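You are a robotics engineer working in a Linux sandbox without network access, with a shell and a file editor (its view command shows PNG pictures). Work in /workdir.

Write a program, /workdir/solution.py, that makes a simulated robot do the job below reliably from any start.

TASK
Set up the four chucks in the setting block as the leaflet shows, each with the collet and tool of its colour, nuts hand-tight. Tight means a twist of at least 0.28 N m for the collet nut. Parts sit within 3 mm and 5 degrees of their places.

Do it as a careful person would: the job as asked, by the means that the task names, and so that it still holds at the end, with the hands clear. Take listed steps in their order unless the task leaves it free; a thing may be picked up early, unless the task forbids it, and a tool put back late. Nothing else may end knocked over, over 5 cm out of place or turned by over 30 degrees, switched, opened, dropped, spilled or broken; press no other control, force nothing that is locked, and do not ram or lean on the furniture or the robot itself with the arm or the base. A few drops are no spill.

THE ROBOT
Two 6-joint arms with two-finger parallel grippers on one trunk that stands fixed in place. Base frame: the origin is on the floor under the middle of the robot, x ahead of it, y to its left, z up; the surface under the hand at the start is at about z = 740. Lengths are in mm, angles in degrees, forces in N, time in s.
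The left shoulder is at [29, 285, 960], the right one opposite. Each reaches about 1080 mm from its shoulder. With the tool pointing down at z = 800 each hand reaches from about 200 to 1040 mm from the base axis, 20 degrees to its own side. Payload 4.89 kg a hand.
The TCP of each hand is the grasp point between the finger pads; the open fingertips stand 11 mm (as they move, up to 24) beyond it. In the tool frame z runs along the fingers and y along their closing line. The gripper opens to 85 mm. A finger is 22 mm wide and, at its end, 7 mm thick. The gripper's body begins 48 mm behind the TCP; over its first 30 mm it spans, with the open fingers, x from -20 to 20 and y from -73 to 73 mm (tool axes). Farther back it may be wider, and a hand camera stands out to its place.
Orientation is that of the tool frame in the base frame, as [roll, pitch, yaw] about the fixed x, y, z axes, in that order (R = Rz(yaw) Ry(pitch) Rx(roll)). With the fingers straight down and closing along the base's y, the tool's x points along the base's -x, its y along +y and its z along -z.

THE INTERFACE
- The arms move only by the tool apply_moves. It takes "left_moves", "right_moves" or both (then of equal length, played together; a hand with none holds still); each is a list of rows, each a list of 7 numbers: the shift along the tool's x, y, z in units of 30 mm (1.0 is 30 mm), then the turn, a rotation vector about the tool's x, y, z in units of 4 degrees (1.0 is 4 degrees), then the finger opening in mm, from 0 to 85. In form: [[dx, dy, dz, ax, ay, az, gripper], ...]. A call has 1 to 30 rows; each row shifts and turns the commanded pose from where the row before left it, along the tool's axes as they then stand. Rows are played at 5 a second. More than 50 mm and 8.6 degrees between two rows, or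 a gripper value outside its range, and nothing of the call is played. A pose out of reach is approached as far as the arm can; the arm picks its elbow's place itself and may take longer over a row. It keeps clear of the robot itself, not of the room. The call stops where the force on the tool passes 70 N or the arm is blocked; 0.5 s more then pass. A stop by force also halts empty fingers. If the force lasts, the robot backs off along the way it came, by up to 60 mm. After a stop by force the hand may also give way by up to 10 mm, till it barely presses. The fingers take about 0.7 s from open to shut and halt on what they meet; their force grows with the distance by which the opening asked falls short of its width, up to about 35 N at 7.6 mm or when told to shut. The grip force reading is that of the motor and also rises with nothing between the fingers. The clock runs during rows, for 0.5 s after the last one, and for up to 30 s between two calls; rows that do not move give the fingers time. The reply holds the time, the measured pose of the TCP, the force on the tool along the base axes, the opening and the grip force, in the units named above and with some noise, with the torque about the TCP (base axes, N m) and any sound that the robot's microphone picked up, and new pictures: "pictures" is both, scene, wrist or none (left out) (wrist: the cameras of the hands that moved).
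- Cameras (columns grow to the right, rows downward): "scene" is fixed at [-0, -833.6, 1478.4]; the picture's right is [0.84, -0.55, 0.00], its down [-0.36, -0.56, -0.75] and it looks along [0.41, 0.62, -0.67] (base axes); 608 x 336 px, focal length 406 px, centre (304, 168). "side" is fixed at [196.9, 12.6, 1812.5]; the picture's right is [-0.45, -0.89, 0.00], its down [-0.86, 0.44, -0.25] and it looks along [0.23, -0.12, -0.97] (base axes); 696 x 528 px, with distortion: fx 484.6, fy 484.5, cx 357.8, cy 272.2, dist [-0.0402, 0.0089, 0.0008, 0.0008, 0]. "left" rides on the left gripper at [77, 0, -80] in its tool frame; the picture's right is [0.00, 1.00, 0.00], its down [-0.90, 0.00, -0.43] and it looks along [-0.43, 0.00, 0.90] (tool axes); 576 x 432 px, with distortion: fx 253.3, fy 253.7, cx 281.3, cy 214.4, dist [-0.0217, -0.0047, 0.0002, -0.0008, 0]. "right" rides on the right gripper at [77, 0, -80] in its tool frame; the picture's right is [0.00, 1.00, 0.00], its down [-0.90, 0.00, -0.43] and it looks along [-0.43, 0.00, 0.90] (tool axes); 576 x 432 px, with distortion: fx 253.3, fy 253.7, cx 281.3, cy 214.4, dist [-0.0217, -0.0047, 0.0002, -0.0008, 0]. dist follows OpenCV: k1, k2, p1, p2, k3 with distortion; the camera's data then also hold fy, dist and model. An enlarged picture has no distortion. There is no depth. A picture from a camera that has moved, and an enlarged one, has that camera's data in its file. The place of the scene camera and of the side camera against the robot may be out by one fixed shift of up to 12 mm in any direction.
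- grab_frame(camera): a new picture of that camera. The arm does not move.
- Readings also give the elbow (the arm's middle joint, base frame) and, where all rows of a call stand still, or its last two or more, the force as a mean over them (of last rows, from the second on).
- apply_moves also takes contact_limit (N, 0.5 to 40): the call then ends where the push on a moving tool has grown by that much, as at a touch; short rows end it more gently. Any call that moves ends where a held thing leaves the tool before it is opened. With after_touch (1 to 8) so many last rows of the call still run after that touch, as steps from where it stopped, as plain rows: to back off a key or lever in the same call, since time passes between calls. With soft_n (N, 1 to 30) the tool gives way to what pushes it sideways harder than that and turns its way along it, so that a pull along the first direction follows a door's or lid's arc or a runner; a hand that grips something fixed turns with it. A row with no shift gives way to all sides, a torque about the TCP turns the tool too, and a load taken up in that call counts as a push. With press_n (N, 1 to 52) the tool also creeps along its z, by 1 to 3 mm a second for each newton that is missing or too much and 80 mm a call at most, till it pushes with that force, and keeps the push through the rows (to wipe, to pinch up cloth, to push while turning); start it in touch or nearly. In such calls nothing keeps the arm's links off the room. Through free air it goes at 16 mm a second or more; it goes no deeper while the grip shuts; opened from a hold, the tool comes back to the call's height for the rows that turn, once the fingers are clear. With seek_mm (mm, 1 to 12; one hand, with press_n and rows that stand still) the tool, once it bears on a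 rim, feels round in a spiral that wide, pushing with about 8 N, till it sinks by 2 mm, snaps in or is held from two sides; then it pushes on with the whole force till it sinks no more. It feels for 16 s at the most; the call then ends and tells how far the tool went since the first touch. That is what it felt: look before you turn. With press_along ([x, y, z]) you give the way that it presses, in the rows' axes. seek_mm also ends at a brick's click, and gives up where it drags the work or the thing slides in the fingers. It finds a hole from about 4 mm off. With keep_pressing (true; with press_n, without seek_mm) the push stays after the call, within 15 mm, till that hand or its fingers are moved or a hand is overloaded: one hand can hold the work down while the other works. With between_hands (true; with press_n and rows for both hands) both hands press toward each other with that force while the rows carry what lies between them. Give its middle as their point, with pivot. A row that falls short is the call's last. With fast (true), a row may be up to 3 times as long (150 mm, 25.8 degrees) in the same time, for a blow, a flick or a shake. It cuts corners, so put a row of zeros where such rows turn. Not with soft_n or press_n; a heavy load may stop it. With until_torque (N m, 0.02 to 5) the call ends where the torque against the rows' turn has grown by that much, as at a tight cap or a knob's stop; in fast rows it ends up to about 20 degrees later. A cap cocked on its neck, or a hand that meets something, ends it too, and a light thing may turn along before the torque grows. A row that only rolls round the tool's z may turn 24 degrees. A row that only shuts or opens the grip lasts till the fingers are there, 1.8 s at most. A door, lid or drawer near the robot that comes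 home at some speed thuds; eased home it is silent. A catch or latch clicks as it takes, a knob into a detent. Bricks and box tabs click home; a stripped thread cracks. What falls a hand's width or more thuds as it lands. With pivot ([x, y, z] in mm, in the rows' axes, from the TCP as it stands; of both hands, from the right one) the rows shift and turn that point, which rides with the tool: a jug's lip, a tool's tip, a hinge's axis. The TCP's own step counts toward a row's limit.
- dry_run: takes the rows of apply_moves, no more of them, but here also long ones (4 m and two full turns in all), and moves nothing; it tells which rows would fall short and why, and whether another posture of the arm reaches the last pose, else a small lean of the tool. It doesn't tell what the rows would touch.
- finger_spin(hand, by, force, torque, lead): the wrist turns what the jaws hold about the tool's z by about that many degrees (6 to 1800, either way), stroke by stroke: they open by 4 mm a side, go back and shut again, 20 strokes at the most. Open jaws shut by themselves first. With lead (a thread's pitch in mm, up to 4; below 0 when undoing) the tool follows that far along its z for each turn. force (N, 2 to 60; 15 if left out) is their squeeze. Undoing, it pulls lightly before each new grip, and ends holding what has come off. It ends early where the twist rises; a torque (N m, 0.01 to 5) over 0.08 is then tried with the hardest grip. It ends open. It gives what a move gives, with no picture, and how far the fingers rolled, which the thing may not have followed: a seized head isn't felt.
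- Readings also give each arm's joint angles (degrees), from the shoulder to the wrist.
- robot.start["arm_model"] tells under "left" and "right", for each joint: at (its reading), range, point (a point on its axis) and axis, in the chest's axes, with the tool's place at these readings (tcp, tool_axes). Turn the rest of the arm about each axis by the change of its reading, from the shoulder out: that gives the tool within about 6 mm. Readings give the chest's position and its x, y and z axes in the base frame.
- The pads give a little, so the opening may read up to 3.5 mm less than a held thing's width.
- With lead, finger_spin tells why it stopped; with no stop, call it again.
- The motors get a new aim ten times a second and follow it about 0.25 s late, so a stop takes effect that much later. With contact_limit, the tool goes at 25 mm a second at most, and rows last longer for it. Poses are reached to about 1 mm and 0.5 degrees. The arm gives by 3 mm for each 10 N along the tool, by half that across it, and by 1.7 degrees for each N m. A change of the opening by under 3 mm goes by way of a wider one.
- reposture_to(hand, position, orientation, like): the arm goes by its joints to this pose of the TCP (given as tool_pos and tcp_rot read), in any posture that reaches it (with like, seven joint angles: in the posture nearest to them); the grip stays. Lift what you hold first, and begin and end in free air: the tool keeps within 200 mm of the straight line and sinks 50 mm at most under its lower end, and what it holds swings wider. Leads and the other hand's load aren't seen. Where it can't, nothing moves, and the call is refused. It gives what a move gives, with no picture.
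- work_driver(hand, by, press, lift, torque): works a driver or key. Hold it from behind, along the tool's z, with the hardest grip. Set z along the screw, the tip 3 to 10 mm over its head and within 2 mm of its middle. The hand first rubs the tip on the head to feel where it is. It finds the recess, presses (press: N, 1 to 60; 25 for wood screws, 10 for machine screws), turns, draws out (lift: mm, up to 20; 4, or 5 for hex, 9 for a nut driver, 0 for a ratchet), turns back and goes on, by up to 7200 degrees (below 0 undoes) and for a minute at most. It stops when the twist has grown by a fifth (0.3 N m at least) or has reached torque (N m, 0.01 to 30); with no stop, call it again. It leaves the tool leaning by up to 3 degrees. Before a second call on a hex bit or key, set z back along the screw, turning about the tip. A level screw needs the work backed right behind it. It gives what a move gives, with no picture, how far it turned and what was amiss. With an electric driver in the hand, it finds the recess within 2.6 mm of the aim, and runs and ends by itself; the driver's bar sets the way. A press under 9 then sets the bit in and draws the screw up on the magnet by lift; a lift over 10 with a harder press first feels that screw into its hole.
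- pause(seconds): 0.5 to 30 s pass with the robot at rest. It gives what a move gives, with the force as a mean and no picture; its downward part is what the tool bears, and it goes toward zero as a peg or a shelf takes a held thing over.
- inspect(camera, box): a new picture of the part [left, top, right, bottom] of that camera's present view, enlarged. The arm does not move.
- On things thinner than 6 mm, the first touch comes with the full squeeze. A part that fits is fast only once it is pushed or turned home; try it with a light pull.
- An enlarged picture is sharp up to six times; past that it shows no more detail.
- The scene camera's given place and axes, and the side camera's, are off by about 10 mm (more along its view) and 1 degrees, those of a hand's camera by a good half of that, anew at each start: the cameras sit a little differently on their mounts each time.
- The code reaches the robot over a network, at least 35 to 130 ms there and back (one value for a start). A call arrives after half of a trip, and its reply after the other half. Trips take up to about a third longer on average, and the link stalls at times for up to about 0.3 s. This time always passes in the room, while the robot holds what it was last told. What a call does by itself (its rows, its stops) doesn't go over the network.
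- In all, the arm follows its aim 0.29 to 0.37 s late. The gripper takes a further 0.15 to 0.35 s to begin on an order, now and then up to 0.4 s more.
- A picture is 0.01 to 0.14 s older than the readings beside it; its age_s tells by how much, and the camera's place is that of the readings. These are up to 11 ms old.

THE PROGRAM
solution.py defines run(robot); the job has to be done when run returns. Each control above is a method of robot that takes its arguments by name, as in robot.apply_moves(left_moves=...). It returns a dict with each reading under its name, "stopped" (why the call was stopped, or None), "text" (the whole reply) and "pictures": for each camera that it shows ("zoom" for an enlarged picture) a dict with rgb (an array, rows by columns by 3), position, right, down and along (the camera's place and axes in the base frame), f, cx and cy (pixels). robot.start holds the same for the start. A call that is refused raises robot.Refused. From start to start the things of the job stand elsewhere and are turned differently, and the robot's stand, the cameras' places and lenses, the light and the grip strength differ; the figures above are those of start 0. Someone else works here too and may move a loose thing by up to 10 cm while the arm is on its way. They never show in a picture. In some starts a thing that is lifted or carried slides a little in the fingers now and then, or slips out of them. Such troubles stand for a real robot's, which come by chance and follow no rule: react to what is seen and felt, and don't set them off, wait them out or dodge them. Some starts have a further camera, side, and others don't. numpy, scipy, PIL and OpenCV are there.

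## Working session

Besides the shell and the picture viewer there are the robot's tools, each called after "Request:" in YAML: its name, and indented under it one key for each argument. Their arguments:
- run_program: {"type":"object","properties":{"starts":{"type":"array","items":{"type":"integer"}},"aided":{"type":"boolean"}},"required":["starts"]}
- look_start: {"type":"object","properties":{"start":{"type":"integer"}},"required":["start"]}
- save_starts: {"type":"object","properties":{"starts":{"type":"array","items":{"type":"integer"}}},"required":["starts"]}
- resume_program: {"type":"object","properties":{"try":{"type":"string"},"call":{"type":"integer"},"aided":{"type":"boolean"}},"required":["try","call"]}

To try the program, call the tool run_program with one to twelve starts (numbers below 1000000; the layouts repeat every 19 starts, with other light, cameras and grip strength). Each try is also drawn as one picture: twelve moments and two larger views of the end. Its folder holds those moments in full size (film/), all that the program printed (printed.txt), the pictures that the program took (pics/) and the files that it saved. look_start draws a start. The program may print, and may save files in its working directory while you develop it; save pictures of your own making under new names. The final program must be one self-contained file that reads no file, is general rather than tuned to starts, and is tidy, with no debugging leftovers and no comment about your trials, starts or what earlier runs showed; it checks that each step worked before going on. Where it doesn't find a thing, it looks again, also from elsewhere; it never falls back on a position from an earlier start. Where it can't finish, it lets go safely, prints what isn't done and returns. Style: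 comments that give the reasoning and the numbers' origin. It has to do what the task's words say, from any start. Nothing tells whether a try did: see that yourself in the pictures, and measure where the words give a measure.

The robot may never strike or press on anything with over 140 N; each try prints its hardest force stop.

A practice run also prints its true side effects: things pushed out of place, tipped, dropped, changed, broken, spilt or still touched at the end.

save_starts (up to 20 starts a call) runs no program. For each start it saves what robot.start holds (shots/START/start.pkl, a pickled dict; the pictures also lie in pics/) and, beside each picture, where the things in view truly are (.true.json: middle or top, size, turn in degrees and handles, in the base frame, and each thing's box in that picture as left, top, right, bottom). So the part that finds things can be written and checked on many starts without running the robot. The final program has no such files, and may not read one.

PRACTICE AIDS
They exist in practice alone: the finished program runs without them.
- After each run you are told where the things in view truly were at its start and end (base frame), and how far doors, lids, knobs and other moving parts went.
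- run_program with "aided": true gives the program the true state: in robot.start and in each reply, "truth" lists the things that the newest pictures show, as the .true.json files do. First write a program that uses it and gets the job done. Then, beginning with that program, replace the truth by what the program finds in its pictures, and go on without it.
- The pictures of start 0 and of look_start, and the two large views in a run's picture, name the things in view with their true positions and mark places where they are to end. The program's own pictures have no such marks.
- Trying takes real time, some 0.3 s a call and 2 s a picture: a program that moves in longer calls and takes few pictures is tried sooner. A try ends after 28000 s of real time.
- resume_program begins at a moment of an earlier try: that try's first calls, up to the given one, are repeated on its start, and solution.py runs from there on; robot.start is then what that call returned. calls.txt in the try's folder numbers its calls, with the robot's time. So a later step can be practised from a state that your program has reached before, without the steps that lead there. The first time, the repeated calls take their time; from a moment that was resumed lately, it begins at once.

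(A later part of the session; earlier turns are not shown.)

```bash
cd /workdir && cat src/50_arm.py src/60_cell.py
```

```text
# ---------------------------------------------------------------- the arms

def lean_and_yaw(R):
    """Split tool axes into a lean (rotation vector) and a yaw from straight down."""
    lean = swing(-Z, R[:, 2])
    return turn_vector(lean), bearing((lean.T @ R @ DOWN)[:, 0])


def tool_axes(yaw, lean=(0, 0, 0)):
    return turn(np.array(lean, float)) @ turn(Z * yaw) @ DOWN


def look_pose(target, distance, yaw, slope, off_axis=0.0):
    """The tool's pose when its camera sees the target `slope` degrees below the horizontal.

    The fingers hide all from 11 degrees beyond the optical axis on, so the target is put
    `off_axis` degrees to the other side of it.
    """
    R = turn(Z * yaw) @ turn(Y * (slope - off_axis - 64.6)) @ DOWN
    sight = turn(Z * yaw) @ turn(Y * slope) @ X
    return Pose(target - distance * sight - R @ MOUNT.p, R)


def steps(start, waypoints, mm=45.0, degrees=8.2):
    """Poses along straight pieces through the waypoints, no farther apart than a row may go."""
    poses = []
    for end in waypoints:
        twist = turn_vector(start.R.T @ end.R)
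        n = int(max(1, np.ceil(norm(end.p - start.p) / mm), np.ceil(norm(twist) / degrees)))
        poses += [Pose(start.p + (end.p - start.p) * k / n, start.R @ turn(twist * k / n))
                  for k in range(1, n + 1)]
        start = end
    return poses


class Linkage:
    """An arm's joints, to judge reach and the wrist's room before anything moves."""

    def __init__(self, model, chest):
        live = [k for k, (low, high) in enumerate(model["range"]) if high > low]
        self.home = np.array(model["at"])[live]
        self.limits = np.array(model["range"])[live]
        self.points = chest.outward(model["point"])[live]
        self.axes = unit(np.array(model["axis"])[live] @ chest.R.T)
        self.tool = chest @ Pose(model["tcp"], np.array(model["tool_axes"]).T)

    def forward(self, joints):
        frame, points, axes = Pose(), [], []
        turns = turn(self.axes * (joints - self.home)[:, None])
        for point, axis, R in zip(self.points, self.axes, turns):
            points.append(frame.outward(point))
            axes.append(frame.R @ axis)
            frame = frame @ Pose(point - R @ point, R)
        return frame @ self.tool, np.array(points), np.array(axes)

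    def solve(self, pose):
        """Joint angles and joint places for a pose, in the start's posture; None if out of reach."""
        base = self.points[0]
        wrist = self.tool.inward(self.points[4])
        swung = wrap(bearing(pose.outward(wrist * Z) - base) - bearing(self.tool.p - base))
        yawed = lean_and_yaw(pose.R)[1] - lean_and_yaw(self.tool.R)[1]
        joints = self.home.copy()
        joints[0] += swung * self.axes[0, 2]
        joints[5] += wrap(yawed - swung) * self.axes[5, 2]
        for _ in range(25):
            tool, points, axes = self.forward(joints)
            # A radian is weighed as 300 mm, about the length of the hand.
            miss = np.r_[pose.p - tool.p, 300 * np.radians(turn_vector(pose.R @ tool.R.T))]
            if norm(miss) < 0.5:
                joints[5] = wrap(joints[5])
                spare = np.minimum(joints - self.limits[:, 0], self.limits[:, 1] - joints)
                # A nearly straight elbow follows badly, hence the 20 degrees.
                return (joints, points) if spare.min() > 3 and joints[2] > 20 else None
            jacobian = np.hstack([np.cross(axes, tool.p - points), 300 * axes]).T
            step = np.degrees(np.linalg.solve(jacobian.T @ jacobian + 25 * np.eye(6), jacobian.T @ miss))
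            joints += step * min(1, 25 / abs(step).max())
        return None

    def yaw(self, pose):
        """The pose's yaw, counted so that going from one to another never crosses the wrist's stop."""
        yaw = lean_and_yaw(pose.R)[1]
        solved = self.solve(pose)
        near = bearing(pose.p - self.points[0])
        if solved:
            near = lean_and_yaw(self.tool.R)[1] + (solved[0] - self.home)[[0, 5]] @ self.axes[[0, 5], 2]
        return near + wrap(yaw - near)


class Arm:
    """One arm: its readings, its commanded pose, its camera and what it holds."""

    def __init__(self, robot, name):
        self.robot, self.name, self.reply = robot, name, robot.start
        self.side = 1 if name == "left" else -1
        chest = Pose(robot.start["chest position"], np.array(robot.start["chest axes"]).T)
        self.linkage = Linkage(robot.start["arm_model"][name], chest)
        self.mount = MOUNT              # the camera's true seat, found by calibration
        self.bias = np.zeros(3)         # from this arm's readings to the frame common to both
        self.wood = np.zeros(2)         # the bench's hue in this camera
        self.aim, self.doubt = self.pose, 1.0       # the commanded pose and its variance
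        self.grip = 85
        self.held = None                # a Part whose pose is given in the tool frame

    def read(self, what):
        return np.array(self.reply[f"{self.name}_{what}"], float)

    @property
    def pose(self):
        R = Rotation.from_euler("xyz", self.read("tcp_rot"), degrees=True).as_matrix()
        return Pose(self.read("tool_pos") + self.bias, R)

    @property
    def opening(self):
        return float(self.read("opening"))

    @property
    def load(self):
        return Part(self.held.shape, self.pose @ self.held.pose)

    @property
    def body(self):
        """Points on the hand and on what it holds, in the tool frame."""
        points = hand_points(round(max(self.opening, self.grip)))
        return np.vstack([points, self.held.surface]) if self.held else points

    def rows(self, poses):
        rows, last = [], self.aim
        for pose in poses:
            step = last.inverse() @ pose
            rows.append(np.r_[step.p / 30, turn_vector(step.R) / 4, self.grip].round(5).tolist())
            last = pose
        return {f"{self.name}_moves": rows}

    def play(self, poses, **options):
        """Run through the poses, one a row; returns why the arm stopped early, or None."""
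        for first in range(0, len(poses), 30):
            batch = poses[first:first + 30]
            self.reply = self.robot.apply_moves(**self.rows(batch), **options)
            way, pose = norm(batch[-1].p - self.aim.p), self.pose
            self.aim = batch[-1]
            stopped = self.reply["stopped"]
            if not stopped and "press_n" not in options and norm(pose.p - self.aim.p) > 8:
                stopped = "fell short"
            if "row's line" in (stopped or ""):
                self.aim, self.doubt = self.aim.at_height(pose.p[2]), max(self.doubt, 0.5)
            elif stopped or "press_n" in options:
                self.aim, self.doubt = pose, 4.0
            elif way > 30 and not options:
                # Rows add to the commanded pose, which each long move misses anew by about 0.9 mm
                # and 0.2 degrees. A far greater miss means that the robot has reset that pose.
                if norm(pose.p - self.aim.p) > 4 or norm(turn_vector(pose.R @ self.aim.R.T)) > 0.6:
                    self.doubt = 4.0
                gain = self.doubt / (self.doubt + 0.9 ** 2)
                self.doubt = self.doubt * (1 - gain) + 0.01
                self.aim = Pose(self.aim.p + gain * (pose.p - self.aim.p),
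                                turn(gain * turn_vector(pose.R @ self.aim.R.T)) @ self.aim.R)
            if self.held and ("left the tool" in (stopped or "") or self.opening < 2):
                lost, self.held = self.held, None
                raise Trouble(f"the {lost.shape.name} slipped out of the fingers")
            if stopped:
                return stopped
        return None

    def move(self, goal, mm=40.0, **options):
        return self.play(steps(self.aim, [goal], mm) + [goal], **options)

    def feel_to(self, z, limit, mm=5.0):
        """Go straight down until the tool reads this height; returns whether it touched first."""
        goal = self.aim.shifted(Z * (z - self.pose.p[2]))
        return bool(self.play(steps(self.aim, [goal], mm), contact_limit=limit))

    def settle(self, goal, within):
        """Bring the reading itself to the goal: short moves hardly change the arm's small miss."""
        for _ in range(4):
            pose = self.pose
            if norm((goal.p - pose.p) * (1, 1, 0.4)) < within and norm(turn_vector(goal.R @ pose.R.T)) < 0.6:
                return
            if self.move(Pose(self.aim.p + goal.p - pose.p, goal.R), mm=8):
                raise Trouble("the hand met something")

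        self.grip = min(round(opening), 85)
        return self.play([self.aim] * 2)

    def let_go(self, opening):
        self.held = None
        self.set_grip(opening)

    def rolled(self, degrees, step, sink=0.0):
        """Poses that turn the upright hand about its own axis, anticlockwise seen from above."""
        n = int(np.ceil(abs(degrees) / step)) or 1
        return [self.aim @ Pose(Z * sink * k / n, turn(Z * -degrees * k / n)) for k in range(1, n + 1)]

    def route(self, a, via, b):
        """Poses from a by way of a point to b, turning the way that the wrist's stop allows."""
        leans = lean_and_yaw(a.R)[0], lean_and_yaw(b.R)[0]
        yaws = self.linkage.yaw(a), self.linkage.yaw(b)
        twist = np.hypot(yaws[1] - yaws[0], norm(leans[1] - leans[0]))
        legs = norm(np.array([via - a.p, b.p - via])[:, :2]) + 1
        first, second = 1 + (legs * max(1 / 36, twist / 7.8 / legs.sum())).astype(int)
        points = np.vstack([np.linspace(a.p, via, first, endpoint=False), np.linspace(via, b.p, second + 1)])
        return [Pose(p, tool_axes(yaws[0] * (1 - t) + yaws[1] * t, leans[0] * (1 - t) + leans[1] * t))
                for p, t in zip(points, np.linspace(0, 1, len(points)))]

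    def objection(self, poses):
        """Why the arm could not run through the poses; empty if it could."""
        try:
            reply = self.robot.dry_run(**self.rows(poses[::-1 - len(poses) // 30][::-1]))
        except self.robot.Refused as refusal:
            return str(refusal)
        return "" if "every row is in reach" in reply else reply["text"]

    def view(self, box=None):
        if box is None:
            return View(self.robot.grab_frame(camera=self.name)["pictures"][self.name], self)
        return View(self.robot.inspect(camera=self.name, box=box)["pictures"]["zoom"], self)

    def close_view(self, points, margin):
        """An enlarged picture that takes in the points, with `margin` mm around them."""
        lens = self.robot.start["pictures"][self.name]
        size = np.array(lens["rgb"].shape[1::-1])
        q = (self.pose @ self.mount).inward(np.atleast_2d(points))
        depth = np.maximum(q[:, 2:], 30)
        pixels = q[:, :2] / depth * lens["f"] + (lens["cx"], lens["cy"])
        low = (pixels - margin * lens["f"] / depth).min(axis=0)
        high = (pixels + margin * lens["f"] / depth).max(axis=0)
        half = size / 2 * np.clip(((high - low) / size).max(), 1 / 6, 0.9)    # sharp up to six times
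        middle = np.clip((low + high) / 2, half, size - half)
        return self.view(np.r_[middle - half, middle + half].round().astype(int).tolist())


# ---------------------------------------------------------------- moving about and looking around

class Cell:
    """Both arms and all that is known of the bench."""

    def __init__(self, robot):
        self.arms = [Arm(robot, "right"), Arm(robot, "left")]
        self.block = self.terrain = None
        self.loose = []                         # parts seen on the bench
        self.stacks = [[] for _ in COLOURS]     # parts fitted in each socket, lowest first
        self.lookalikes = []                    # what proved to be no part when seen from near by

    def other(self, arm):
        return self.arms[arm is self.arms[0]]

    @property
    def fitted(self):
        return [part for stack in self.stacks for part in stack]

    def clearance(self, points, parts, most=30.0):
        low, high = points.min(axis=0) - 90 - most, points.max(axis=0) + 90 + most
        near = [part for part in parts if ((part.mark > low) & (part.mark < high)).all()]
        return min(most, self.terrain.gap(points).min(), *(part.gap(points, most).min() for part in near))

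    def skyline(self):
        if self.terrain:
            return self.terrain.skyline(self.fitted + self.loose)
        if not self.block:
            return lambda points: TABLE + 270       # nothing on the bench is taller than a leaflet
        # Unsurveyed, a standing chuck may be anywhere, and a leaflet anywhere behind the block.
        return lambda points: TABLE + np.clip(2.5 * (self.block.pose.inward(points)[:, 0] - 35), 120, 270)

    def safe_heights(self, arm, poses):
        sky, body = self.skyline(), arm.body
        return np.array([pose.p[2] + 14 + (sky(pose.outward(body)) - pose.outward(body)[:, 2]).max()
                         for pose in poses])

    def paths(self, arm, goal, via=None):
        """Ways to a goal: by the given point, then straight, then bowed out from the arm's base."""
        middle = (arm.aim.p + goal.p) / 2
        bowed = middle + 120 * unit((middle - arm.linkage.points[0]) * (1, 1, 0))
        return (self.path(arm, point, goal) for point in (via, middle, bowed) if point is not None)

    def path(self, arm, via, goal):
        """Up, across and down, no higher than needed."""
        route = arm.route(arm.aim, via, goal)
        z = np.maximum(ndimage.maximum_filter1d(self.safe_heights(arm, route), 3),
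                       [pose.p[2] for pose in route])
        z = np.minimum(np.maximum.accumulate(z), np.maximum.accumulate(z[::-1])[::-1])
        route = [pose.at_height(height) for pose, height in zip(route, z)]
        # The arm follows late and would cut the two corners, so it gets a row to catch up at each.
        corners = route[:1] * (z[0] > arm.aim.p[2] + 1).item(), route[-1:] * (z[-1] > goal.p[2] + 1).item()
        return steps(arm.aim, corners[0] * 2 + route[1:] + corners[1] + [goal] * 2)

    def travel(self, arm, goal, onward=None, via=None, insist=True):
        """Go to the goal if it, and the way onward from there, are in reach; returns whether so.

        With `insist`, the other arm has to make way.
        """
        beyond = steps(goal, [onward]) if onward else []
        for path in self.paths(arm, goal, via):
            objection = arm.objection(path + beyond)
            if insist and "other arm" in objection:
                self.park(self.other(arm))
                objection, insist = arm.objection(path + beyond), False
            if not objection:
                if arm.play(path):
                    raise Trouble(f"the {arm.name} arm was stopped on its way")
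                return True
        return False

    def reach_any(self, arm, goals, insist=True):
        """Go to the first of the goals that the arm can reach; returns whether there was one."""
        for goal in goals:
            if norm(goal.p - arm.aim.p) < 4 and norm(turn_vector(goal.R @ arm.aim.R.T)) < 1:
                return True
            if (arm.linkage.solve(goal) and self.safe_heights(arm, [goal])[0] <= goal.p[2]
                    and self.travel(arm, goal, insist=insist)):
                return True
        return False

    def park(self, arm):
        """Out to the arm's own side, above everything on the bench."""
        for path in self.paths(arm, Pose([400, arm.side * 600, 1120], DOWN)):
            if not arm.objection(path):
                arm.play(path)
                return

    def look_at(self, arm, target, distance, yaw, slope, off_axis=0.0):
        """Point the camera at the target, leaning toward or from the arm's base if reach demands."""
        pose = look_pose(target, distance, yaw, slope, off_axis)
        hinge = unit(np.cross(target - arm.linkage.points[0], Z))
        return self.reach_any(arm, (pose.turned(turn(hinge * lean), target)
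                                    for lean in (0, 10, -10, 20, -20, 30, -30)))

    def stand_by(self, arm):
        """Watch the block from aside. At 35 degrees to its row, no chuck hides the next."""
        target = self.block.pose.outward(Z * 70)
        stations = (470, 55, 33), (400, 55, 36), (560, 57, 33), (520, 62, 42), (560, 75, 45)
        return self.reach_any(arm, (look_pose(target, distance, -arm.side * yaw, slope)
                                    for distance, yaw, slope in stations), insist=False)

    def find_block(self):
        for arm in self.arms:
            self.park(self.other(arm))
            for x, y in product((620, 460, 820), (100, 380, -150)):
                target = np.array([x, arm.side * y, Block.TOP])
                # A hint from afar is followed by a look from near by; only the block matches over 0.68.
                for distance, enough in ((480, 0.45), (340, 0.68)):
                    if not self.look_at(arm, target, distance, 0, 82, 12):
                        break
                    score, pose = Block.spot(arm.view())
                    if score < enough:
                        break
                    target = pose.p
                else:
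                    self.block = Block(pose)
                    return
        raise Trouble("the setting block is nowhere to be seen")

    def block_views(self, arm):
        """Views of the block from all round, which tell a camera's shift from its turn."""
        views, middle = [], self.block.pose.outward(Y * arm.side * Block.PITCH)
        for distance, yaw, slope in ((300, 90, 70), (240, 45, 55), (300, 0, 85), (200, 0, 62),
                                     (240, -45, 55), (300, -90, 70)):
            if self.look_at(arm, middle, distance, yaw * arm.side, slope):
                views.append(arm.close_view([middle - Y * 40, middle + Y * 40], 38))
        if self.stand_by(arm):
            views.append(arm.close_view([self.block.socket(0), self.block.socket(3)], 30))
        return views

    def bench_views(self, arm):
        """Overlapping views of the arm's half of the bench, enlarged about twice to show collars."""
        views = []
        for x, y, yaw in ((-190, 80, 0), (-190, 250, 0), (-190, 420, 0), (20, 420, 90), (20, 250, 90), (20, 80, 90)):
            target = self.block.pose.outward([x, arm.side * y, TABLE - Block.TOP])
            if self.look_at(arm, target, 400, yaw * arm.side, 87, 13):
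                views += [arm.view([left, 10, left + 336, 262]) for left in (10, 220)]
        return views

    def get_bearings(self):
        """Find the block, calibrate both cameras on it and take stock of the parts."""
        self.block = self.terrain = None
        self.find_block()
        bench, block = [], []
        for arm in self.arms:
            bench += self.bench_views(arm)
            block += self.block_views(arm)
        if len(block) < 8 or calibrate(self.block, block) < 0.6:
            raise Trouble("the views of the block do not agree")
        ground = self.block.pose.outward(level_grid((-260, -450), (0, 450), 15, TABLE - Block.TOP))
        for arm in self.arms:
            arm.wood = wood_hue([view for view in bench if view.arm is arm], ground.reshape(-1, 3))
        self.take_stock(bench)

    def survey(self):
        views = []
        for arm in sorted(self.arms, key=lambda arm: arm.aim.p[2]):
            self.rise(arm)
            views += self.bench_views(arm)
            self.stand_by(arm)
        self.take_stock(views)

    def rise(self, arm):
        """Lift the empty hand clear of everything; its next move opens it wide, to free the view."""
        rise = self.safe_heights(arm, [arm.aim])[0] - arm.aim.p[2]
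        if arm.grip < 85:       # it may be round a part that is not on record, so it backs off gently
            clear = arm.aim.shifted(Z * 36)
            arm.play(steps(arm.aim, [clear], mm=12) + steps(clear, [arm.aim.shifted(Z * max(rise, 70))], mm=25))
        elif rise > 0:
            arm.move(arm.aim.shifted(Z * rise), mm=25)
        arm.grip = 85

    def on_bench(self, points):
        x, y, _ = self.block.pose.inward(points).T
        return (abs(x) < 310) & (abs(y) < 640)

    def take_stock(self, views):
        """Find every part that is not fitted yet, and map what else stands about."""
        wanted = CHUCKS + COLLETS + TOOLS + [NUT] * 4
        for part in self.fitted:
            wanted.remove(part.shape)
        self.loose = []
        around = [view.behind(self.fitted) for view in views]
        # Parts on the bench score 0.45 and more, nuts 0.7.
        for score, part in best_first((score - 0.2 * (shape is NUT), Part(shape, pose))
                                      for shape in dict.fromkeys(wanted)
                                      for score, pose in search(shape, around, self.on_bench)):
            taken = self.loose + self.fitted + [other for other in self.lookalikes if other.shape is part.shape]
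            if score > 0.42 and part.shape in wanted and all(
                    thing.gap(part.mark[None])[0] > 2 for thing in taken + [self.block]):
                wanted.remove(part.shape)
                self.loose.append(part)
        self.terrain = Terrain(self.block, views, self.loose + self.fitted)
        for shape in wanted:
            if self.hunt(shape, views):
                self.terrain = Terrain(self.block, views, self.loose + self.fitted)

    def hunt(self, shape, views):
        """Look for a part that does not rest on the bench: it may lean, or lie on or in something."""
        views = [view.behind(self.loose + self.fitted) for view in views]
        marks = sightings(shape, views, self.on_bench)[:4 if shape.colour else 10]
        marks += [self.block.socket(k) + Z * (shape.seat + shape.mark_height + 5)
                  for k, stack in enumerate(self.stacks) if len(stack) == KINDS.index(shape.kind)]
        finds = [orient(shape, mark, near) for mark in marks if (near := nearest_views(views, mark, 3))]
        for score, pose in best_first(finds)[:3]:
            part = Part(shape, pose)
            if score > 0.25 and self.examine(part):
                self.loose.append(part)
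                return True
        return False

    def screens(self, part):
        return [self.block] + [other for other in self.loose + self.fitted if other is not part]

    def examine(self, part):
        """Settle a part's pose from three near views; returns whether it is that part at all."""
        shape, views = part.shape, []
        extent = max(shape.mark_height, shape.length - shape.mark_height, shape.radius)
        arms = sorted(self.arms, key=lambda arm: norm(part.mark - arm.linkage.points[0]))
        for arm, yaw in product(arms, (-70, 0, 70, 125, -125)):
            if len(views) < 3 and any(self.look_at(arm, part.mark, distance, yaw * arm.side, 60)
                                      for distance in (250, 340)):
                views.append(arm.close_view(part.mark, extent + 18).behind(self.screens(part)))
        if not views:
            return False
        pose, _ = refine(shape, part.pose, views, (4, 3, 2, 1, 1))
        score, pose = best_first([(likeness(shape, pose, views) + 0.02, pose), orient(shape, part.mark, views)])[0]
        pose, share = refine(shape, pose, views, (1, 1))
        part.pose = right_way_round(pose, views) if shape is NUT else pose
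        return share > 0.5 and score > 0.4
```

```bash
cd /workdir && cat src/70_plan.py
```

```text
# ---------------------------------------------------------------- choosing a grip

# How far above its seat a part may be let go, because its bore guides it the rest of the way.
FREE_FALL = {"chuck": 0, "collet": 12, "nut": 0, "tool": 18}


def grip_on(part, R, opening, floor):
    """The part's pose in a hand with the axes R that gives the pads most of its hold, or None.

    The part's axis lies in the pads' plane, so what is left to choose is how far it passes beside
    the pads' middle and how deep it reaches in. Also returns the length that is gripped.
    """
    shape, (low, high) = part.shape, part.shape.hold
    axis = unit(part.pose.axis @ R * (1, 0, 1)) + (1e-6, 0, 1e-6)
    across, tip = np.cross(Y, axis), fingertip(shape.width)
    aside, deep = (a.ravel() for a in np.meshgrid(np.arange(-14, 14.1, 0.5), np.arange(low - 14, high + 14)))
    foot = Z * (tip - 9) + aside[:, None] * across - deep[:, None] * axis
    # Where the axis enters and leaves the pad, if it should lie 1.5 mm to either side.
    lines = foot[:, None, ::2] + np.outer((-1.5, 1.5), across[::2])
    ends = np.stack([(edge - lines) / axis[::2] for edge in ((-11, tip - 37), (11, tip))])
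    enter, leave = ends.min(axis=0).max(axis=(1, 2)), ends.max(axis=0).min(axis=(1, 2))
    gripped = np.minimum(leave, high) - np.maximum(enter, low)
    # The pads stay 1.2 mm over the floor, and off a chuck's ring, which is wider than its nose.
    lowest = min((hand_points(round(width)) @ R[2]).min() for width in (opening, shape.width))
    fine = (part.pose.p[2] - foot @ R[2] + lowest > floor + 1.2) & (gripped > 5)
    if shape.kind == "chuck":
        fine &= enter > low + 11 * abs(axis[0] * axis[2])
    if not fine.any():
        return None
    best = np.where(fine, gripped - 0.15 * abs(aside) - 0.2 * np.maximum(low - enter, 0), -99).argmax()
    return Pose(foot[best], np.array([unit(across), Y, unit(axis)]).T), gripped[best] / (high - low)


def approaches(part):
    """Tool axes whose closing line is square to the part's axis."""
    axis = part.pose.axis
    if abs(axis[2]) > 0.9:
        upright = swing(Z, axis * np.sign(axis[2]))
        leans = (0, 15, -15, 30, -30, 45, -45) if axis[2] > 0 else (30, -30, 55, -55, 65, -65)
        return [upright @ tool_axes(yaw) @ turn(Y * lean) for yaw in range(0, 360, 15) for lean in leans]
    return [turn(axis * roll) @ tool_axes(bearing(axis) + flip) @ turn(Y * lean) for roll, flip, lean
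            in product((0, 12, -12, 25, -25, 40, -40), (0, 180), range(-60, 61, 10))]


def sagged(held, R, tilt):
    """A held part's pose in a hand with the axes R, once it has swung down to at most this tilt."""
    up = unit(R[2] * (1, 0, 1))
    way = unit(np.cross(held.pose.axis, up))
    return held.pose.turned(turn(way * max(angle(held.pose.axis, up) - tilt, 0)), held.handle)


def lean_cost(R):
    lean = angle(R[:, 2], -Z)
    return lean / 50 + (lean / 42) ** 2


def crowding(gap):
    """The cost of passing this near to something; under 1 mm is out of the question."""
    return 12 * np.exp(-gap / 4) if gap > 1 else np.inf


class Plan:
    """A way to take a part: the arm, its pose and opening, and the part's pose in the hand."""

    def __init__(self, arm, take, opening, grip):
        self.arm, self.take, self.opening, self.grip = arm, take, opening, grip


class Planner:
    """Finds the cheapest ways to bring one part to any of some goal poses."""

    def __init__(self, cell, part, goals, ignored=None):
        self.cell, self.part, self.shape, self.goals = cell, part, part.shape, goals
        self.others = [thing for thing in cell.loose + cell.fitted if thing not in (part, ignored)]
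        self.put_costs = {}

    def posture_cost(self, arm, pose):
        solved = arm.linkage.solve(pose)
        if not solved or not arm.linkage.solve(pose.at_height(max(pose.p[2] + 90, 960))):
            return np.inf
        joints, points = solved
        # The forearm and the wrist's housings stay within 65 mm of the lines between the joints.
        joins = [*points[2:5], points[5] - 100 * pose.axis, points[5] - 50 * pose.axis]
        links = np.vstack([np.linspace(a, b, 2 + int(norm(b - a) / 40)) for a, b in zip(joins, joins[1:])])
        room = min(self.cell.clearance(links, self.others, 100), links[:, 2].min() - TABLE) - 65
        # The arm folds onto itself at an elbow angle of 158 degrees, and its wrist locks near 0 and 180.
        strain = 6 * ramp(joints[2], 145, 160) + 2 * ramp(joints[2], 50, 20) + 6 * ramp(abs(joints[4] - 90), 55, 80)
        # The other arm's shoulder sweeps a circle of 200 mm and cannot make way.
        strain += 10 * ramp(norm((links - self.cell.other(arm).linkage.points[0])[:, :2]).min(), 340, 220)
        return strain + crowding(room / 2) + abs(joints[0]) / 50 + abs(joints[5]) / 150

    def releases(self, grip):
        """Hand poses for the goals as (cost, pose), each raised as far as the fingers need."""
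        points, pads = (hand_points(round(self.shape.width + spare)) for spare in (8, 0))
        for goal in self.goals:
            pose = goal @ grip.inverse()
            if angle(pose.axis, -Z) > 92:
                continue
            below = [part for part in self.cell.fitted if norm((part.pose.p - goal.p)[:2]) < 10]
            rise = next((rise for rise in range(0, FREE_FALL[self.shape.kind] + 1, 2) if all(
                part.gap(pose.outward(pads) + Z * rise).min() > 1 for part in below)), None)
            if rise is not None and pose.outward(points)[:, 2].min() + rise > TABLE:
                pose = pose.shifted(Z * rise)
                gap = self.cell.clearance(pose.outward(points), [p for p in self.others if p not in below])
                yield crowding(gap) + lean_cost(pose.R) + rise / 10, pose

    def puts(self, arm, grip, R, most):
        """The best poses for letting go as (cost, pose), for a hand that now has the axes R."""
        sight, best = heading(arm.side * 55), []

        def bother(pose):
            # The other hand's camera sees a slide in the grip best when it looks along the closing line.
            hidden = 1 - abs(pose.R[:, 1] @ sight) + 3 * max(-pose.axis @ sight, 0)
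            return hidden + abs(wrap(lean_and_yaw(pose.R)[1] - lean_and_yaw(R)[1])) / 180

        for cost, pose in cheapest((cost + bother(pose), pose) for cost, pose in self.releases(grip)):
            if len(best) < most or cost < best[-1][0]:
                best = cheapest(best + [(cost + self.posture_cost(arm, pose), pose)])[:most]
        return best

    def takings(self, floor):
        """Hand poses on the part that keep the fingers over the floor, as (cost, pose, opening, grip)."""
        for R, spare in product(approaches(self.part), (14, 7)):
            opening = round(self.shape.width + spare)
            found = grip_on(self.part, R, opening, floor)
            if found:
                grip, gripped = found
                pose = Pose(self.part.pose.p - R @ grip.p, R)
                points = pose.outward(hand_points(opening))
                if self.part.gap(points).min() > 0.5:
                    cost = crowding(self.cell.clearance(points, self.others)) + lean_cost(R)
                    yield cost + 3 * (1 - gripped) + (spare < 10), pose, opening, grip

    def put_cost(self, arm, grip, R):
        key = (arm, *(grip.p / 3).round(), *grip.axis.round(1))
        if key not in self.put_costs:
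            self.put_costs[key] = min((cost for cost, _ in self.puts(arm, grip, R, 1)), default=np.inf)
        return self.put_costs[key]

    def plans_for(self, arm, takings):
        best = []
        for cost, take, opening, grip in takings:
            # A chuck's 4.2 N may swivel it in the pads until it hangs about 35 degrees off the vertical.
            grips = grip, sagged(Part(self.shape, grip), take.R, 35 if self.shape.kind == "chuck" else 180)
            bound = best[-1][0] if len(best) == 3 else np.inf
            bound -= np.mean([min(lean_cost(goal.R @ each.R.T) for goal in self.goals[:2]) for each in grips])
            if cost < bound:
                cost += self.posture_cost(arm, take)
            if cost < bound:
                low, high = sorted(self.put_cost(arm, each, take.R) for each in grips)
                cost += (low + min(high, low + 20)) / 2
                best = cheapest(best + [(cost, Plan(arm, take, opening, grip))])[:3]
        return best

    def plans(self):
        """Up to three plans for each arm, best first. A part on a fixture needs a shallower grip."""
        for floor in (TABLE, *(self.part.handle[2] + rise for rise in (-9, -5, -2))):
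            takings = cheapest(self.takings(max(floor, TABLE)))
            plans = cheapest(plan for arm in self.cell.arms for plan in self.plans_for(arm, takings))
            if plans:
                break
        return [plan for _, plan in plans]

    def pinches(self):
        """Any grips that would do for dragging the part, as (cost, pose, opening).

        They may lie off-centre, so that one finger slips in close by the part and draws it along.
        """
        shape, pose = self.shape, self.part.pose
        places = [(z, bearing(pose.axis), 2 * shape.radius_at(z + np.arange(-11, 12)).max())
                  for z in np.linspace(6, shape.length - 6, 2 + int(shape.length / 25))]
        if shape.length < 60:       # end to end
            places.append((shape.length / 2, bearing(pose.axis) + 90, shape.length + 3))
        floor, tilts = self.part.surface[:, 2].min() + 1.5, (0, 20, -20)
        for (z, yaw, width), flip, roll, lean, off in product(places, (0, 180), tilts, tilts, (0, 8, -8, 12, -12)):
            R = tool_axes(yaw + flip) @ turn(X * roll) @ turn(Y * lean)
            hand, opening = Pose(pose.outward(Z * z) + R @ (0, off, 4 - fingertip(width)), R), round(width + 24)
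            lowest = min(hand.outward(hand_points(round(each)))[:, 2].min() for each in (width, opening))
            if lowest > floor - 3:
                hand = hand.shifted(Z * max(floor - lowest, 0))
                gap = self.cell.clearance(hand.outward(hand_points(opening)), self.others)
                yield crowding(gap) + lean_cost(R) + crowding(14 - abs(off)) / 2, hand, opening

    def drags(self):
        return [plan for _, plan in cheapest(
            (cost + self.posture_cost(arm, hand), Plan(arm, hand, opening, None))
            for cost, hand, opening in cheapest(self.pinches())[:30] for arm in self.cell.arms)[:6]]

    def way_out(self, hand):
        """The shift that brings the part, and these points of the hand, down on the bench in the open."""
        points = np.vstack([self.part.surface + Z * 5, hand])
        drop = Z * (self.part.surface[:, 2].min() - TABLE)

        def room(way):
            on_way = sum(self.cell.clearance(points + way * share, self.others, 8) for share in (0.2, 0.4, 0.7))
            edge = (self.part.surface + way)[:, 0].min() - self.cell.terrain.front
            return 3 * on_way + self.cell.clearance(points + way - drop, self.others, 50) + min(edge, 70) - norm(way) / 8

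        return max((length * way for length in (45, 80) for way in heading(np.arange(0, 360, 15))), key=room) - drop
```

```bash
cd /workdir && cat src/80_job.py
```

```text
# ---------------------------------------------------------------- the job

class Job(Cell):
    """The leaflet's steps: chucks, collets, nuts, tools, and then the nuts made tight."""

    TRIES = 8
    NUT_TRAVEL = 5.4        # from resting on the thread to tight: 3.6 turns of 1.5 mm
    THREAD_PITCH = 1.5

    def __init__(self, robot):
        super().__init__(robot)
        self.tight = [False] * len(COLOURS)

    def seat(self, k, shape):
        return Pose(self.block.socket(k) + Z * shape.seat)

    def seat_goals(self, k, shape):
        return [Pose(self.seat(k, shape).p, turn(Z * yaw)) for yaw in range(0, 360, 15)]

    def mouth(self, k):
        """The height of what stands highest in a socket."""
        return max([Block.TOP + Block.KEY] + [part.surface[:, 2].max() for part in self.stacks[k]])

    # ------------------------------------------------------------ taking a part

    def approach(self, part, plans):
        """Bring a hand over the part by the first plan in reach, and fit the plan to a look from there."""
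        for plan in plans:
            arm = plan.arm
            self.stand_by(self.other(arm))
            above = max(self.safe_heights(arm, [plan.take])[0], plan.take.p[2] + 40)
            if self.travel(arm, plan.take.at_height(above), onward=plan.take):
                break
        else:
            return None
        # Someone may have moved the part meanwhile.
        views = [arm.close_view(part.surface, 12).behind(self.screens(part))]
        pose, share = refine(part.shape, part.pose, views, (4, 3, 2, 1, 1), lift=0.3, tip=0.3)
        if share < 0.5:
            self.lookalikes.append(part)
            raise Trouble(f"the {part.shape.name} is no longer where it was")
        plan.take = pose @ part.pose.inverse() @ plan.take
        part.pose = pose
        return plan

    def close_on(self, part, plan):
        arm, take = plan.arm, plan.take
        arm.grip = plan.opening
        arm.play(steps(arm.aim, [take.at_height(arm.aim.p[2])] * 4))
        # In a tight place, the fingers are lined up once more just before they pass the part's top.
        if self.clearance(take.outward(arm.body), self.screens(part)[1:]) < 5 or plan.opening < part.shape.width + 10:
            arm.feel_to(take.p[2] + part.surface[:, 2].max() + 3 - take.outward(arm.body)[:, 2].min(), limit=5)
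            arm.settle(take.at_height(arm.pose.p[2]), within=0.8)
        arm.feel_to(take.p[2] + 2, limit=5)
        if arm.pose.p[2] > take.p[2] + 5:
            raise Trouble(f"something is in the way of the {part.shape.name}")
        arm.settle(take.at_height(arm.pose.p[2]), within=1.2)
        arm.feel_to(take.p[2], limit=4, mm=1.5)
        stopped = arm.set_grip(0)
        if stopped or not (-3.5 < arm.opening - part.shape.width < 2.5 if plan.grip else arm.opening > 1):
            arm.let_go(plan.opening)
            raise Trouble(f"the fingers did not close on the {part.shape.name}")

    def drag(self, part):
        """Pull a part into the open by any place that the fingers get at; returns whether there is one."""
        planner = Planner(self, part, [])
        plan = self.approach(part, planner.drags())
        if plan:
            arm = plan.arm
            self.close_on(part, plan)
            goal = arm.aim.shifted(planner.way_out(arm.aim.outward(arm.body)))
            arm.play(steps(arm.aim, [pose.at_height(arm.aim.p[2] + 4) for pose in (arm.aim, goal)], mm=6))
            arm.feel_to(goal.p[2], limit=5, mm=3)
            arm.let_go(arm.opening + 10)
        return bool(plan)

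    def take(self, part, plan):
        arm, shape = plan.arm, part.shape
        self.close_on(part, plan)
        # The pads centre the part between them and leave it otherwise as it stood.
        seen = arm.pose.inverse() @ part.pose
        grip = Pose(seen.p * (1, 0, 1), swing(plan.grip.axis, seen.axis * (1, 0, 1)) @ plan.grip.R)
        # A chuck that lay on its side is lifted until it could hang straight, and then looked at.
        swings = shape.kind == "chuck" and part.pose.axis[2] < 0.9
        arm.held = Part(shape, sagged(Part(shape, grip), plan.take.R, 55) if swings else grip)
        self.loose.remove(part)
        if arm.play(steps(arm.aim, [arm.aim.shifted(Z * (105 if swings else 24))], mm=8)):
            arm.let_go(plan.opening)
            raise Trouble(f"the {shape.name} is caught")
        if swings:
            self.check_grip(arm, [arm.close_view(arm.load.surface, 25)])

    def check_grip(self, arm, views):
        """Measure how the part lies in the fingers: it can slide and swivel in the pads' plane."""
        load, shape, hand = arm.load, arm.held.shape, arm.pose

        def slid(x):
            return load.pose.turned(turn(hand.R[:, :2] @ x[3:]), load.handle).shifted(hand.R @ x[:3])

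        def fitted(x):
            pose, share = fit_edges(shape.outline, slid, (6, 0.7, 6, 1, 15), views, (5, 3, 2, 1, 1), x)
            return share + likeness(shape, pose, views), pose

        starts = [np.r_[-slide * hand.R[2] * (1, 0, 1), 0, swivel]
                  for swivel, slide in product(range(-48, 49, 6), (0, 5, 10, 15))]
        starts = best_first((likeness(shape, slid(x), views), x) for x in starts)[:4]
        score, pose = best_first(fitted(x) for x in [np.zeros(5)] + [x for _, x in starts])[0]
        if score < 0.7:
            raise Trouble(f"the {shape.name} cannot be made out in the fingers")
        arm.held.pose = hand.inverse() @ pose

    def free_spot(self, near):
        """A roomy place on the bench, not far from the given one."""
        spots = self.block.pose.outward(level_grid((-230, -420), (-80, 421), 15, 6 + TABLE - Block.TOP))
        spots = spots.reshape(-1, 3)
        room = np.min([self.terrain.gap(spots)] + [norm((spots[:, None] - part.surface[::3])[..., :2]).min(axis=1)
                                                   for part in self.loose], axis=0)
        return spots[np.argmax(np.minimum(room, 85) - norm(spots - near) / 12)]

    def bench_goals(self, shape, near):
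        """Sets of poses for leaving a part on the bench, best first. Only squat parts are stood up."""
        spot, tilt = self.free_spot(near), shape.lying[0]
        # The hand will have to lean over a lying part's head, so that must not point at the block.
        lying = [shape.resting(spot, side * tilt, yaw + 90 * side).shifted(Z)
                 for yaw in range(0, 181, 30) for side in (1, -1)]
        standing = [shape.resting(spot, 0, yaw).shifted(Z) for yaw in range(0, 360, 30)]
        return [standing, lying] if shape.length < 60 else [lying]

    def put_down(self, arm):
        """Leave what the hand holds on a free spot of the bench."""
        shape = arm.held.shape
        for near in (self.block.pose.outward(X * -150), arm.pose.p):
            for goals in self.bench_goals(shape, near):
                for _, put in Planner(self, arm.load, goals).puts(arm, arm.held.pose, arm.pose.R, 3):
                    if self.travel(arm, put.shifted(Z * 30), onward=put):
                        arm.feel_to(put.p[2] - 3, limit=6 if shape.kind == "chuck" else 3, mm=3)
                        arm.let_go(arm.opening + 10)
                        return
        raise Trouble(f"there is no room to put the {shape.name} down")

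    def make_room(self, part, goals):
        """Where a part cannot go to its socket in one grip, move what hinders that, or lay it better."""
        near = [other for gap, other in cheapest((other.gap(part.surface, 60).min(), other) for other in self.loose)
                if other is not part and gap < 60]
        blocking = (other for other in near if Planner(self, part, goals, ignored=other).plans())
        for mover in chain(blocking, [part], near):
            for aside in self.bench_goals(mover.shape, self.block.pose.outward(X * -150)):
                plan = self.approach(mover, Planner(self, mover, aside).plans())
                if plan:
                    self.take(mover, plan)
                    self.put_down(plan.arm)
                    return
            if not mover.standing and self.drag(mover):
                return
        raise Trouble(f"the {part.shape.name} lies out of the fingers' reach")

    # ------------------------------------------------------------ fitting a part

    def watch(self, arm, points, margin):
        """Near views of the points from the working hand and from the other one standing by."""
        views, observer = [arm.close_view(points, margin)], self.other(arm)
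        if self.stand_by(observer):
            hand = Boxes(arm.pose, hand_boxes(arm.opening) + [[-1], [1]])
            views.append(observer.close_view(points, margin).behind([hand]))
        return views

    def sight(self, arm, k):
        """Check the grip over a socket; returns the part's seat as the same views show it."""
        rim = self.block.socket(k) + 24 * heading(np.arange(0, 360, 45))
        views = self.watch(arm, np.vstack([arm.load.surface, rim]), 12)
        stack = self.stacks[k]
        base, outline = (stack[0].pose, stack[0].shape.outline) if stack else (self.block.pose, Block.outline)

        def offset(views, spread):
            screens = [arm.load] + (self.screens(stack[0]) if stack else self.fitted)
            pose, share = fit_edges(outline, base.shifted, [spread] * 3, [view.behind(screens) for view in views],
                                    (2 * spread + 1, 2, 1.5, 1))
            return (pose.p - base.p) * (share > 0.35)

        # From half a metre a view can be 2 mm out, so it is first brought into line with the socket.
        for view in views[1:]:
            view.reading = view.reading.shifted(-offset([view], 1.2))
        self.check_grip(arm, views)
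        if arm.held.shape is NUT:
            arm.held.pose = arm.pose.inverse() @ right_way_round(arm.load.pose, views)
        return self.seat(k, arm.held.shape).p + offset(views, 0.7)

    def hover(self, arm, k):
        """Carry the held part to 18 mm over its socket: low, and not across the other sockets."""
        planner = Planner(self, arm.load, self.seat_goals(k, arm.held.shape))
        front = np.r_[(self.block.socket(k) - 90 * self.block.pose.R[:, 0])[:2], arm.aim.p[2]]
        via = front if norm((arm.aim.p - self.block.socket(k))[:2]) > 100 else None
        for _, put in planner.puts(arm, arm.held.pose, arm.pose.R, 5):
            if self.travel(arm, put.shifted(Z * (self.mouth(k) + 18 - (put @ arm.held.pose).p[2])), put, via):
                return
        raise Trouble(f"the {arm.held.shape.name} cannot be brought to its socket in this grip")

    def lower(self, arm, seat):
        """Lower the held part by feel; returns whether it went in. If not, the hand goes back up."""
        shape, start = arm.held.shape, arm.aim
        R = swing(arm.load.pose.axis, Z) @ arm.pose.R
        seated = Pose(seat - R @ arm.held.pose.p, R)
        # Where the narrow fit begins, and how near its seat the part must get, both over the seat.
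        entry, enough = {"chuck": (9, 8.5), "collet": (14, 13), "nut": (5, 2), "tool": (34, 22)}[shape.kind]

        def left():
            return arm.pose.p[2] - seated.p[2]

        arm.settle(seated.at_height(arm.pose.p[2]), within=2)
        if not arm.feel_to(seated.p[2] + entry + 2.5, limit=4):
            for push in (4, 6, 8):
                arm.settle(seated.shifted(Z * max(left(), entry + 2)), within=0.4 if shape.kind == "tool" else 0.7)
                # The first few mm go in a move of their own, in which the arm strays least.
                if not arm.feel_to(seated.p[2] + entry - 4, limit=push, mm=2):
                    arm.feel_to(seated.p[2] - 2, limit=push, mm=3)
                if left() < enough:
                    return True
                arm.move(arm.aim.shifted(Z * 3))
        if shape.kind == "tool":
            arm.play([arm.aim] * 2, press_n=5, seek_mm=4)
        if left() < enough:
            return True
        arm.move(start, mm=15)
        return False

    def insert(self, arm, k):
        """Line the held part up over its socket by sight, lower it and let go."""
        for _ in range(4):
            self.hover(arm, k)
            seat = self.sight(arm, k)
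            lined_up = angle(arm.load.pose.axis, Z) < 5 and norm((arm.load.pose.p - seat)[:2]) < 8
            if lined_up and self.lower(arm, seat):
                arm.let_go(arm.opening + 9)
                return
        raise Trouble(f"the {arm.held.shape.name} does not go in")

    def height_over_seat(self, arm, k, shape):
        """How high a part stands over its seat, by sight; infinite if it is not there or askew."""
        seat = self.seat(k, shape)
        views = self.watch(arm, [self.block.socket(k) + Z * 20, seat.outward(Z * shape.length)], 28)
        itself = next((part for part in self.stacks[k] if part.shape is shape), None)
        views = [view.behind(self.screens(itself)) for view in views]
        pose, share = max((refine(shape, seat.shifted(Z * z), views, (4, 3, 2, 1, 1), shift=0.8, lift=4, tip=1.5)
                           for z in ((-4, 1) if shape is NUT else (0, 6))), key=itemgetter(1))
        return pose.p[2] - seat.p[2] if share > 0.42 and angle(pose.axis, Z) < 7 else np.inf

    # ------------------------------------------------------------ turning chucks and nuts

    def straddle(self, arm, k, tip, width):
        """Put an open, upright hand around what stands in a socket, its fingertips at that height."""
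        def pose(yaw):
            return Pose(np.r_[self.block.socket(k)[:2], tip + fingertip(width)], tool_axes(yaw))

        lean, yaw = lean_and_yaw(arm.aim.R)
        if norm((arm.aim.p - pose(0).p)[:2]) < 3 and norm(lean) < 2 and abs(yaw) < 125:
            arm.play(arm.rolled(90 - yaw, 22))
        else:
            self.rise(arm)
            # A hand stands upright most easily about 550 mm from its base.
            for arm in sorted(self.arms, key=lambda arm: abs(norm((pose(0).p - arm.linkage.points[0])[:2]) - 550)):
                self.stand_by(self.other(arm))
                arm.grip = round(width + 10)
                if self.travel(arm, pose(90).at_height(max(self.mouth(k), tip + 28) + 35), onward=pose(90)):
                    break
            else:
                raise Trouble(f"neither hand can stand upright over socket T{k + 1}")
        arm.settle(pose(90).at_height(arm.pose.p[2]), within=2.5)
        arm.feel_to(pose(90).p[2], limit=5)
        if arm.pose.p[2] > pose(90).p[2] + 4:
            raise Trouble(f"something is in the way at socket T{k + 1}")
        arm.settle(pose(90).at_height(arm.pose.p[2]), within=0.5)
        return arm

    def drop_over_keys(self, arm, k):
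        """Turn a chuck that rests on the drive keys, pressing lightly, until its slots take them."""
        # The fingertips come down on the chuck's ring, so that they cannot slide any farther.
        shape = CHUCKS[k]
        ring = self.seat(k, shape).p[2] + Block.KEY + shape.hold[0] - 2
        arm = self.straddle(arm, k, ring + 2, shape.width)
        arm.set_grip(0)
        start, way = arm.pose, -1
        # 10 N bends the arm by 3 mm, which pushes the slots in as they pass at 15 degrees a second.
        arm.play([arm.aim] * 2, press_n=10)
        for _ in range(9):
            # Between yaw 100 and -100 the camera stays on the near side, away from the leaflet.
            left = 100 - way * lean_and_yaw(arm.aim.R)[1]
            bumped = arm.play([arm.aim] * 2 + arm.rolled(way * min(left, 48), 3), press_n=10, until_torque=0.22)
            if arm.pose.p[2] - fingertip(shape.width) < ring - 3:
                break
            if bumped or left < 50:
                way = -way
            if norm((arm.pose.p - start.p)[:2]) > 0.7:
                arm.settle(Pose(start.p, tool_axes(lean_and_yaw(arm.aim.R)[1])), within=0.6)
        arm.let_go(shape.width + 10)
        return arm

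    def stroke(self, arm, degrees, step, torque, sink=0.0):
        """Grip the nut, turn it clockwise, let go and come back; returns whether the torque came."""
        start = arm.pose
        arm.set_grip(0)
        if abs(arm.opening - NUT.width) > 3.5:
            arm.let_go(NUT.width + 10)
            raise Trouble("the fingers did not close on the nut")
        stopped = arm.play(arm.rolled(-degrees, step, sink), until_torque=torque)
        arm.let_go(NUT.width + 10)
        back = arm.rolled(90 - lean_and_yaw(arm.aim.R)[1], 22)
        arm.play(back + steps(back[-1], [Pose(start.p, tool_axes(90))]))
        return "torque" in (stopped or "")

    def start_nut(self, arm, k):
        """Run a nut on by two turns: fast on its thread, while the collet still takes the tool."""
        arm = self.straddle(arm, k, self.seat(k, NUT).p[2] + 7, NUT.width)
        for _ in range(4):
            if self.stroke(arm, 180, 20, 0.25, sink=0.75 * self.THREAD_PITCH):
                break
        return arm

    def tighten(self, k):
        # With the fingertips 11 mm down the nut, the longest tool ends 4 mm short of the palm.
        arm = self.straddle(self.arms[0], k, self.seat(k, NUT).p[2] - self.NUT_TRAVEL + NUT.length - 11, NUT.width)
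        if not any(self.stroke(arm, 180, 20, 0.2, sink=self.THREAD_PITCH / 2) for _ in range(10)):
            raise Trouble(f"the nut of T{k + 1} does not come home")
        # Aim well over the 0.28 N m asked. A weak grip slips at about 0.45, and then less has to do.
        if not any(self.stroke(arm, 45, 3, torque) for torque in (0.44, 0.38, 0.32)):
            raise Trouble(f"the fingers slip on the nut of T{k + 1}")
        height = self.height_over_seat(arm, k, NUT)
        self.rise(arm)
        if abs(height + self.NUT_TRAVEL) > 2.5:
            raise Trouble(f"the nut of T{k + 1} is tight but not down")
        self.tight[k] = True

    # ------------------------------------------------------------ the order of work

    def finish(self, arm, k, shape):
        """Turn home what stands in a socket and check it by sight; returns whether it is right."""
        height = self.height_over_seat(arm, k, shape)
        for _ in range(3):
            if shape.kind == "chuck" and 3 < height < 9:
                arm = self.drop_over_keys(arm, k)
            elif shape is NUT and -1.5 < height < 6:        # a cocked nut rights itself when turned
                arm = self.start_nut(arm, k)
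            else:
                break
            height = self.height_over_seat(arm, k, shape)
        right = -7 < height <= -1.5 if shape is NUT else abs(height) <= 3
        if right:
            self.stacks[k].append(Part(shape, self.seat(k, shape).shifted(Z * height * (shape is NUT))))
        self.rise(arm)
        return right

    def bring(self, k, shape):
        """One try at fitting a part; returns whether it is in place."""
        choice = [part for part in self.loose if part.shape is shape]
        if not choice:
            raise Trouble(f"the {shape.name} is nowhere to be seen")
        part = min(choice, key=lambda part: norm(part.mark - self.block.socket(k)))
        if not part.standing and not self.examine(part):
            self.lookalikes.append(part)
            raise Trouble(f"the {shape.name} is not where it seemed to be")
        goals = self.seat_goals(k, shape)
        plan = self.approach(part, Planner(self, part, goals).plans())
        if not plan:
            self.make_room(part, goals)
            return False
        self.take(part, plan)
        self.insert(plan.arm, k)
        return self.finish(plan.arm, k, shape)

    def free_hands(self):
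        """Set down what a hand still holds, by feel if no good place is found, and lift it clear."""
        for arm in self.arms:
            with suppress(Trouble):
                if arm.held:
                    self.put_down(arm)
            with suppress(Trouble):
                if arm.held:
                    arm.feel_to(TABLE, limit=4)
            if arm.grip == 0:
                arm.let_go(arm.opening + 10)
            self.rise(arm)

    def recover(self, k, shape):
        """After a try that did not end with the part in place, find out how things stand."""
        self.free_hands()
        arm = min(self.arms, key=lambda arm: norm(self.block.socket(k) - arm.linkage.points[0]))
        # A part that slips out over its socket often drops right into it.
        if self.look_at(arm, self.block.socket(k) + Z * 50, 260, 0, 60):
            self.finish(arm, k, shape)
        self.survey()

    def fit_all(self, step, shapes):
        """Fit one kind of part. Standing ones go first: they fall easily and hinder lying ones."""
        tries = [0] * len(shapes)
        while pending := [k for k, stack in enumerate(self.stacks) if len(stack) == step and tries[k] < self.TRIES]:
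            k = min(pending, key=lambda k: (tries[k] // 2, not any(
                part.standing for part in self.loose if part.shape is shapes[k])))
            tries[k] += 1
            if not self.attempt(self.bring, k, shapes[k]):
                self.attempt(self.recover, k, shapes[k])

    def attempt(self, action, k, *details):
        try:
            return action(k, *details)
        except Trouble as trouble:
            print(f"T{k + 1}: {trouble}")
            self.free_hands()
            return False

    def work(self):
        for attempt in range(3):
            with suppress(*[Trouble] * (attempt < 2)):
                self.get_bearings()
                break
        for step, shapes in enumerate((CHUCKS, COLLETS, [NUT] * 4, TOOLS)):
            self.fit_all(step, shapes)
        for k, _ in product(range(4), range(3)):
            if len(self.stacks[k]) == len(KINDS) and not self.tight[k]:
                self.attempt(self.tighten, k)

    def report(self):
        for k, (colour, stack) in enumerate(zip(COLOURS, self.stacks)):
            undone = ["chuck", "collet", "nut", "tool", "tightening"][len(stack) + self.tight[k]:]
            print(f"T{k + 1} ({colour}):", "not done: " + ", ".join(undone) if undone else "done")


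def run(robot):
    job = Job(robot)
    try:
        job.work()
    except (Trouble, robot.Refused) as trouble:
        print("Giving up:", trouble)
    with suppress(Trouble, robot.Refused):
        job.free_hands()
        for arm in job.arms:
            job.park(arm)
    job.report()
```

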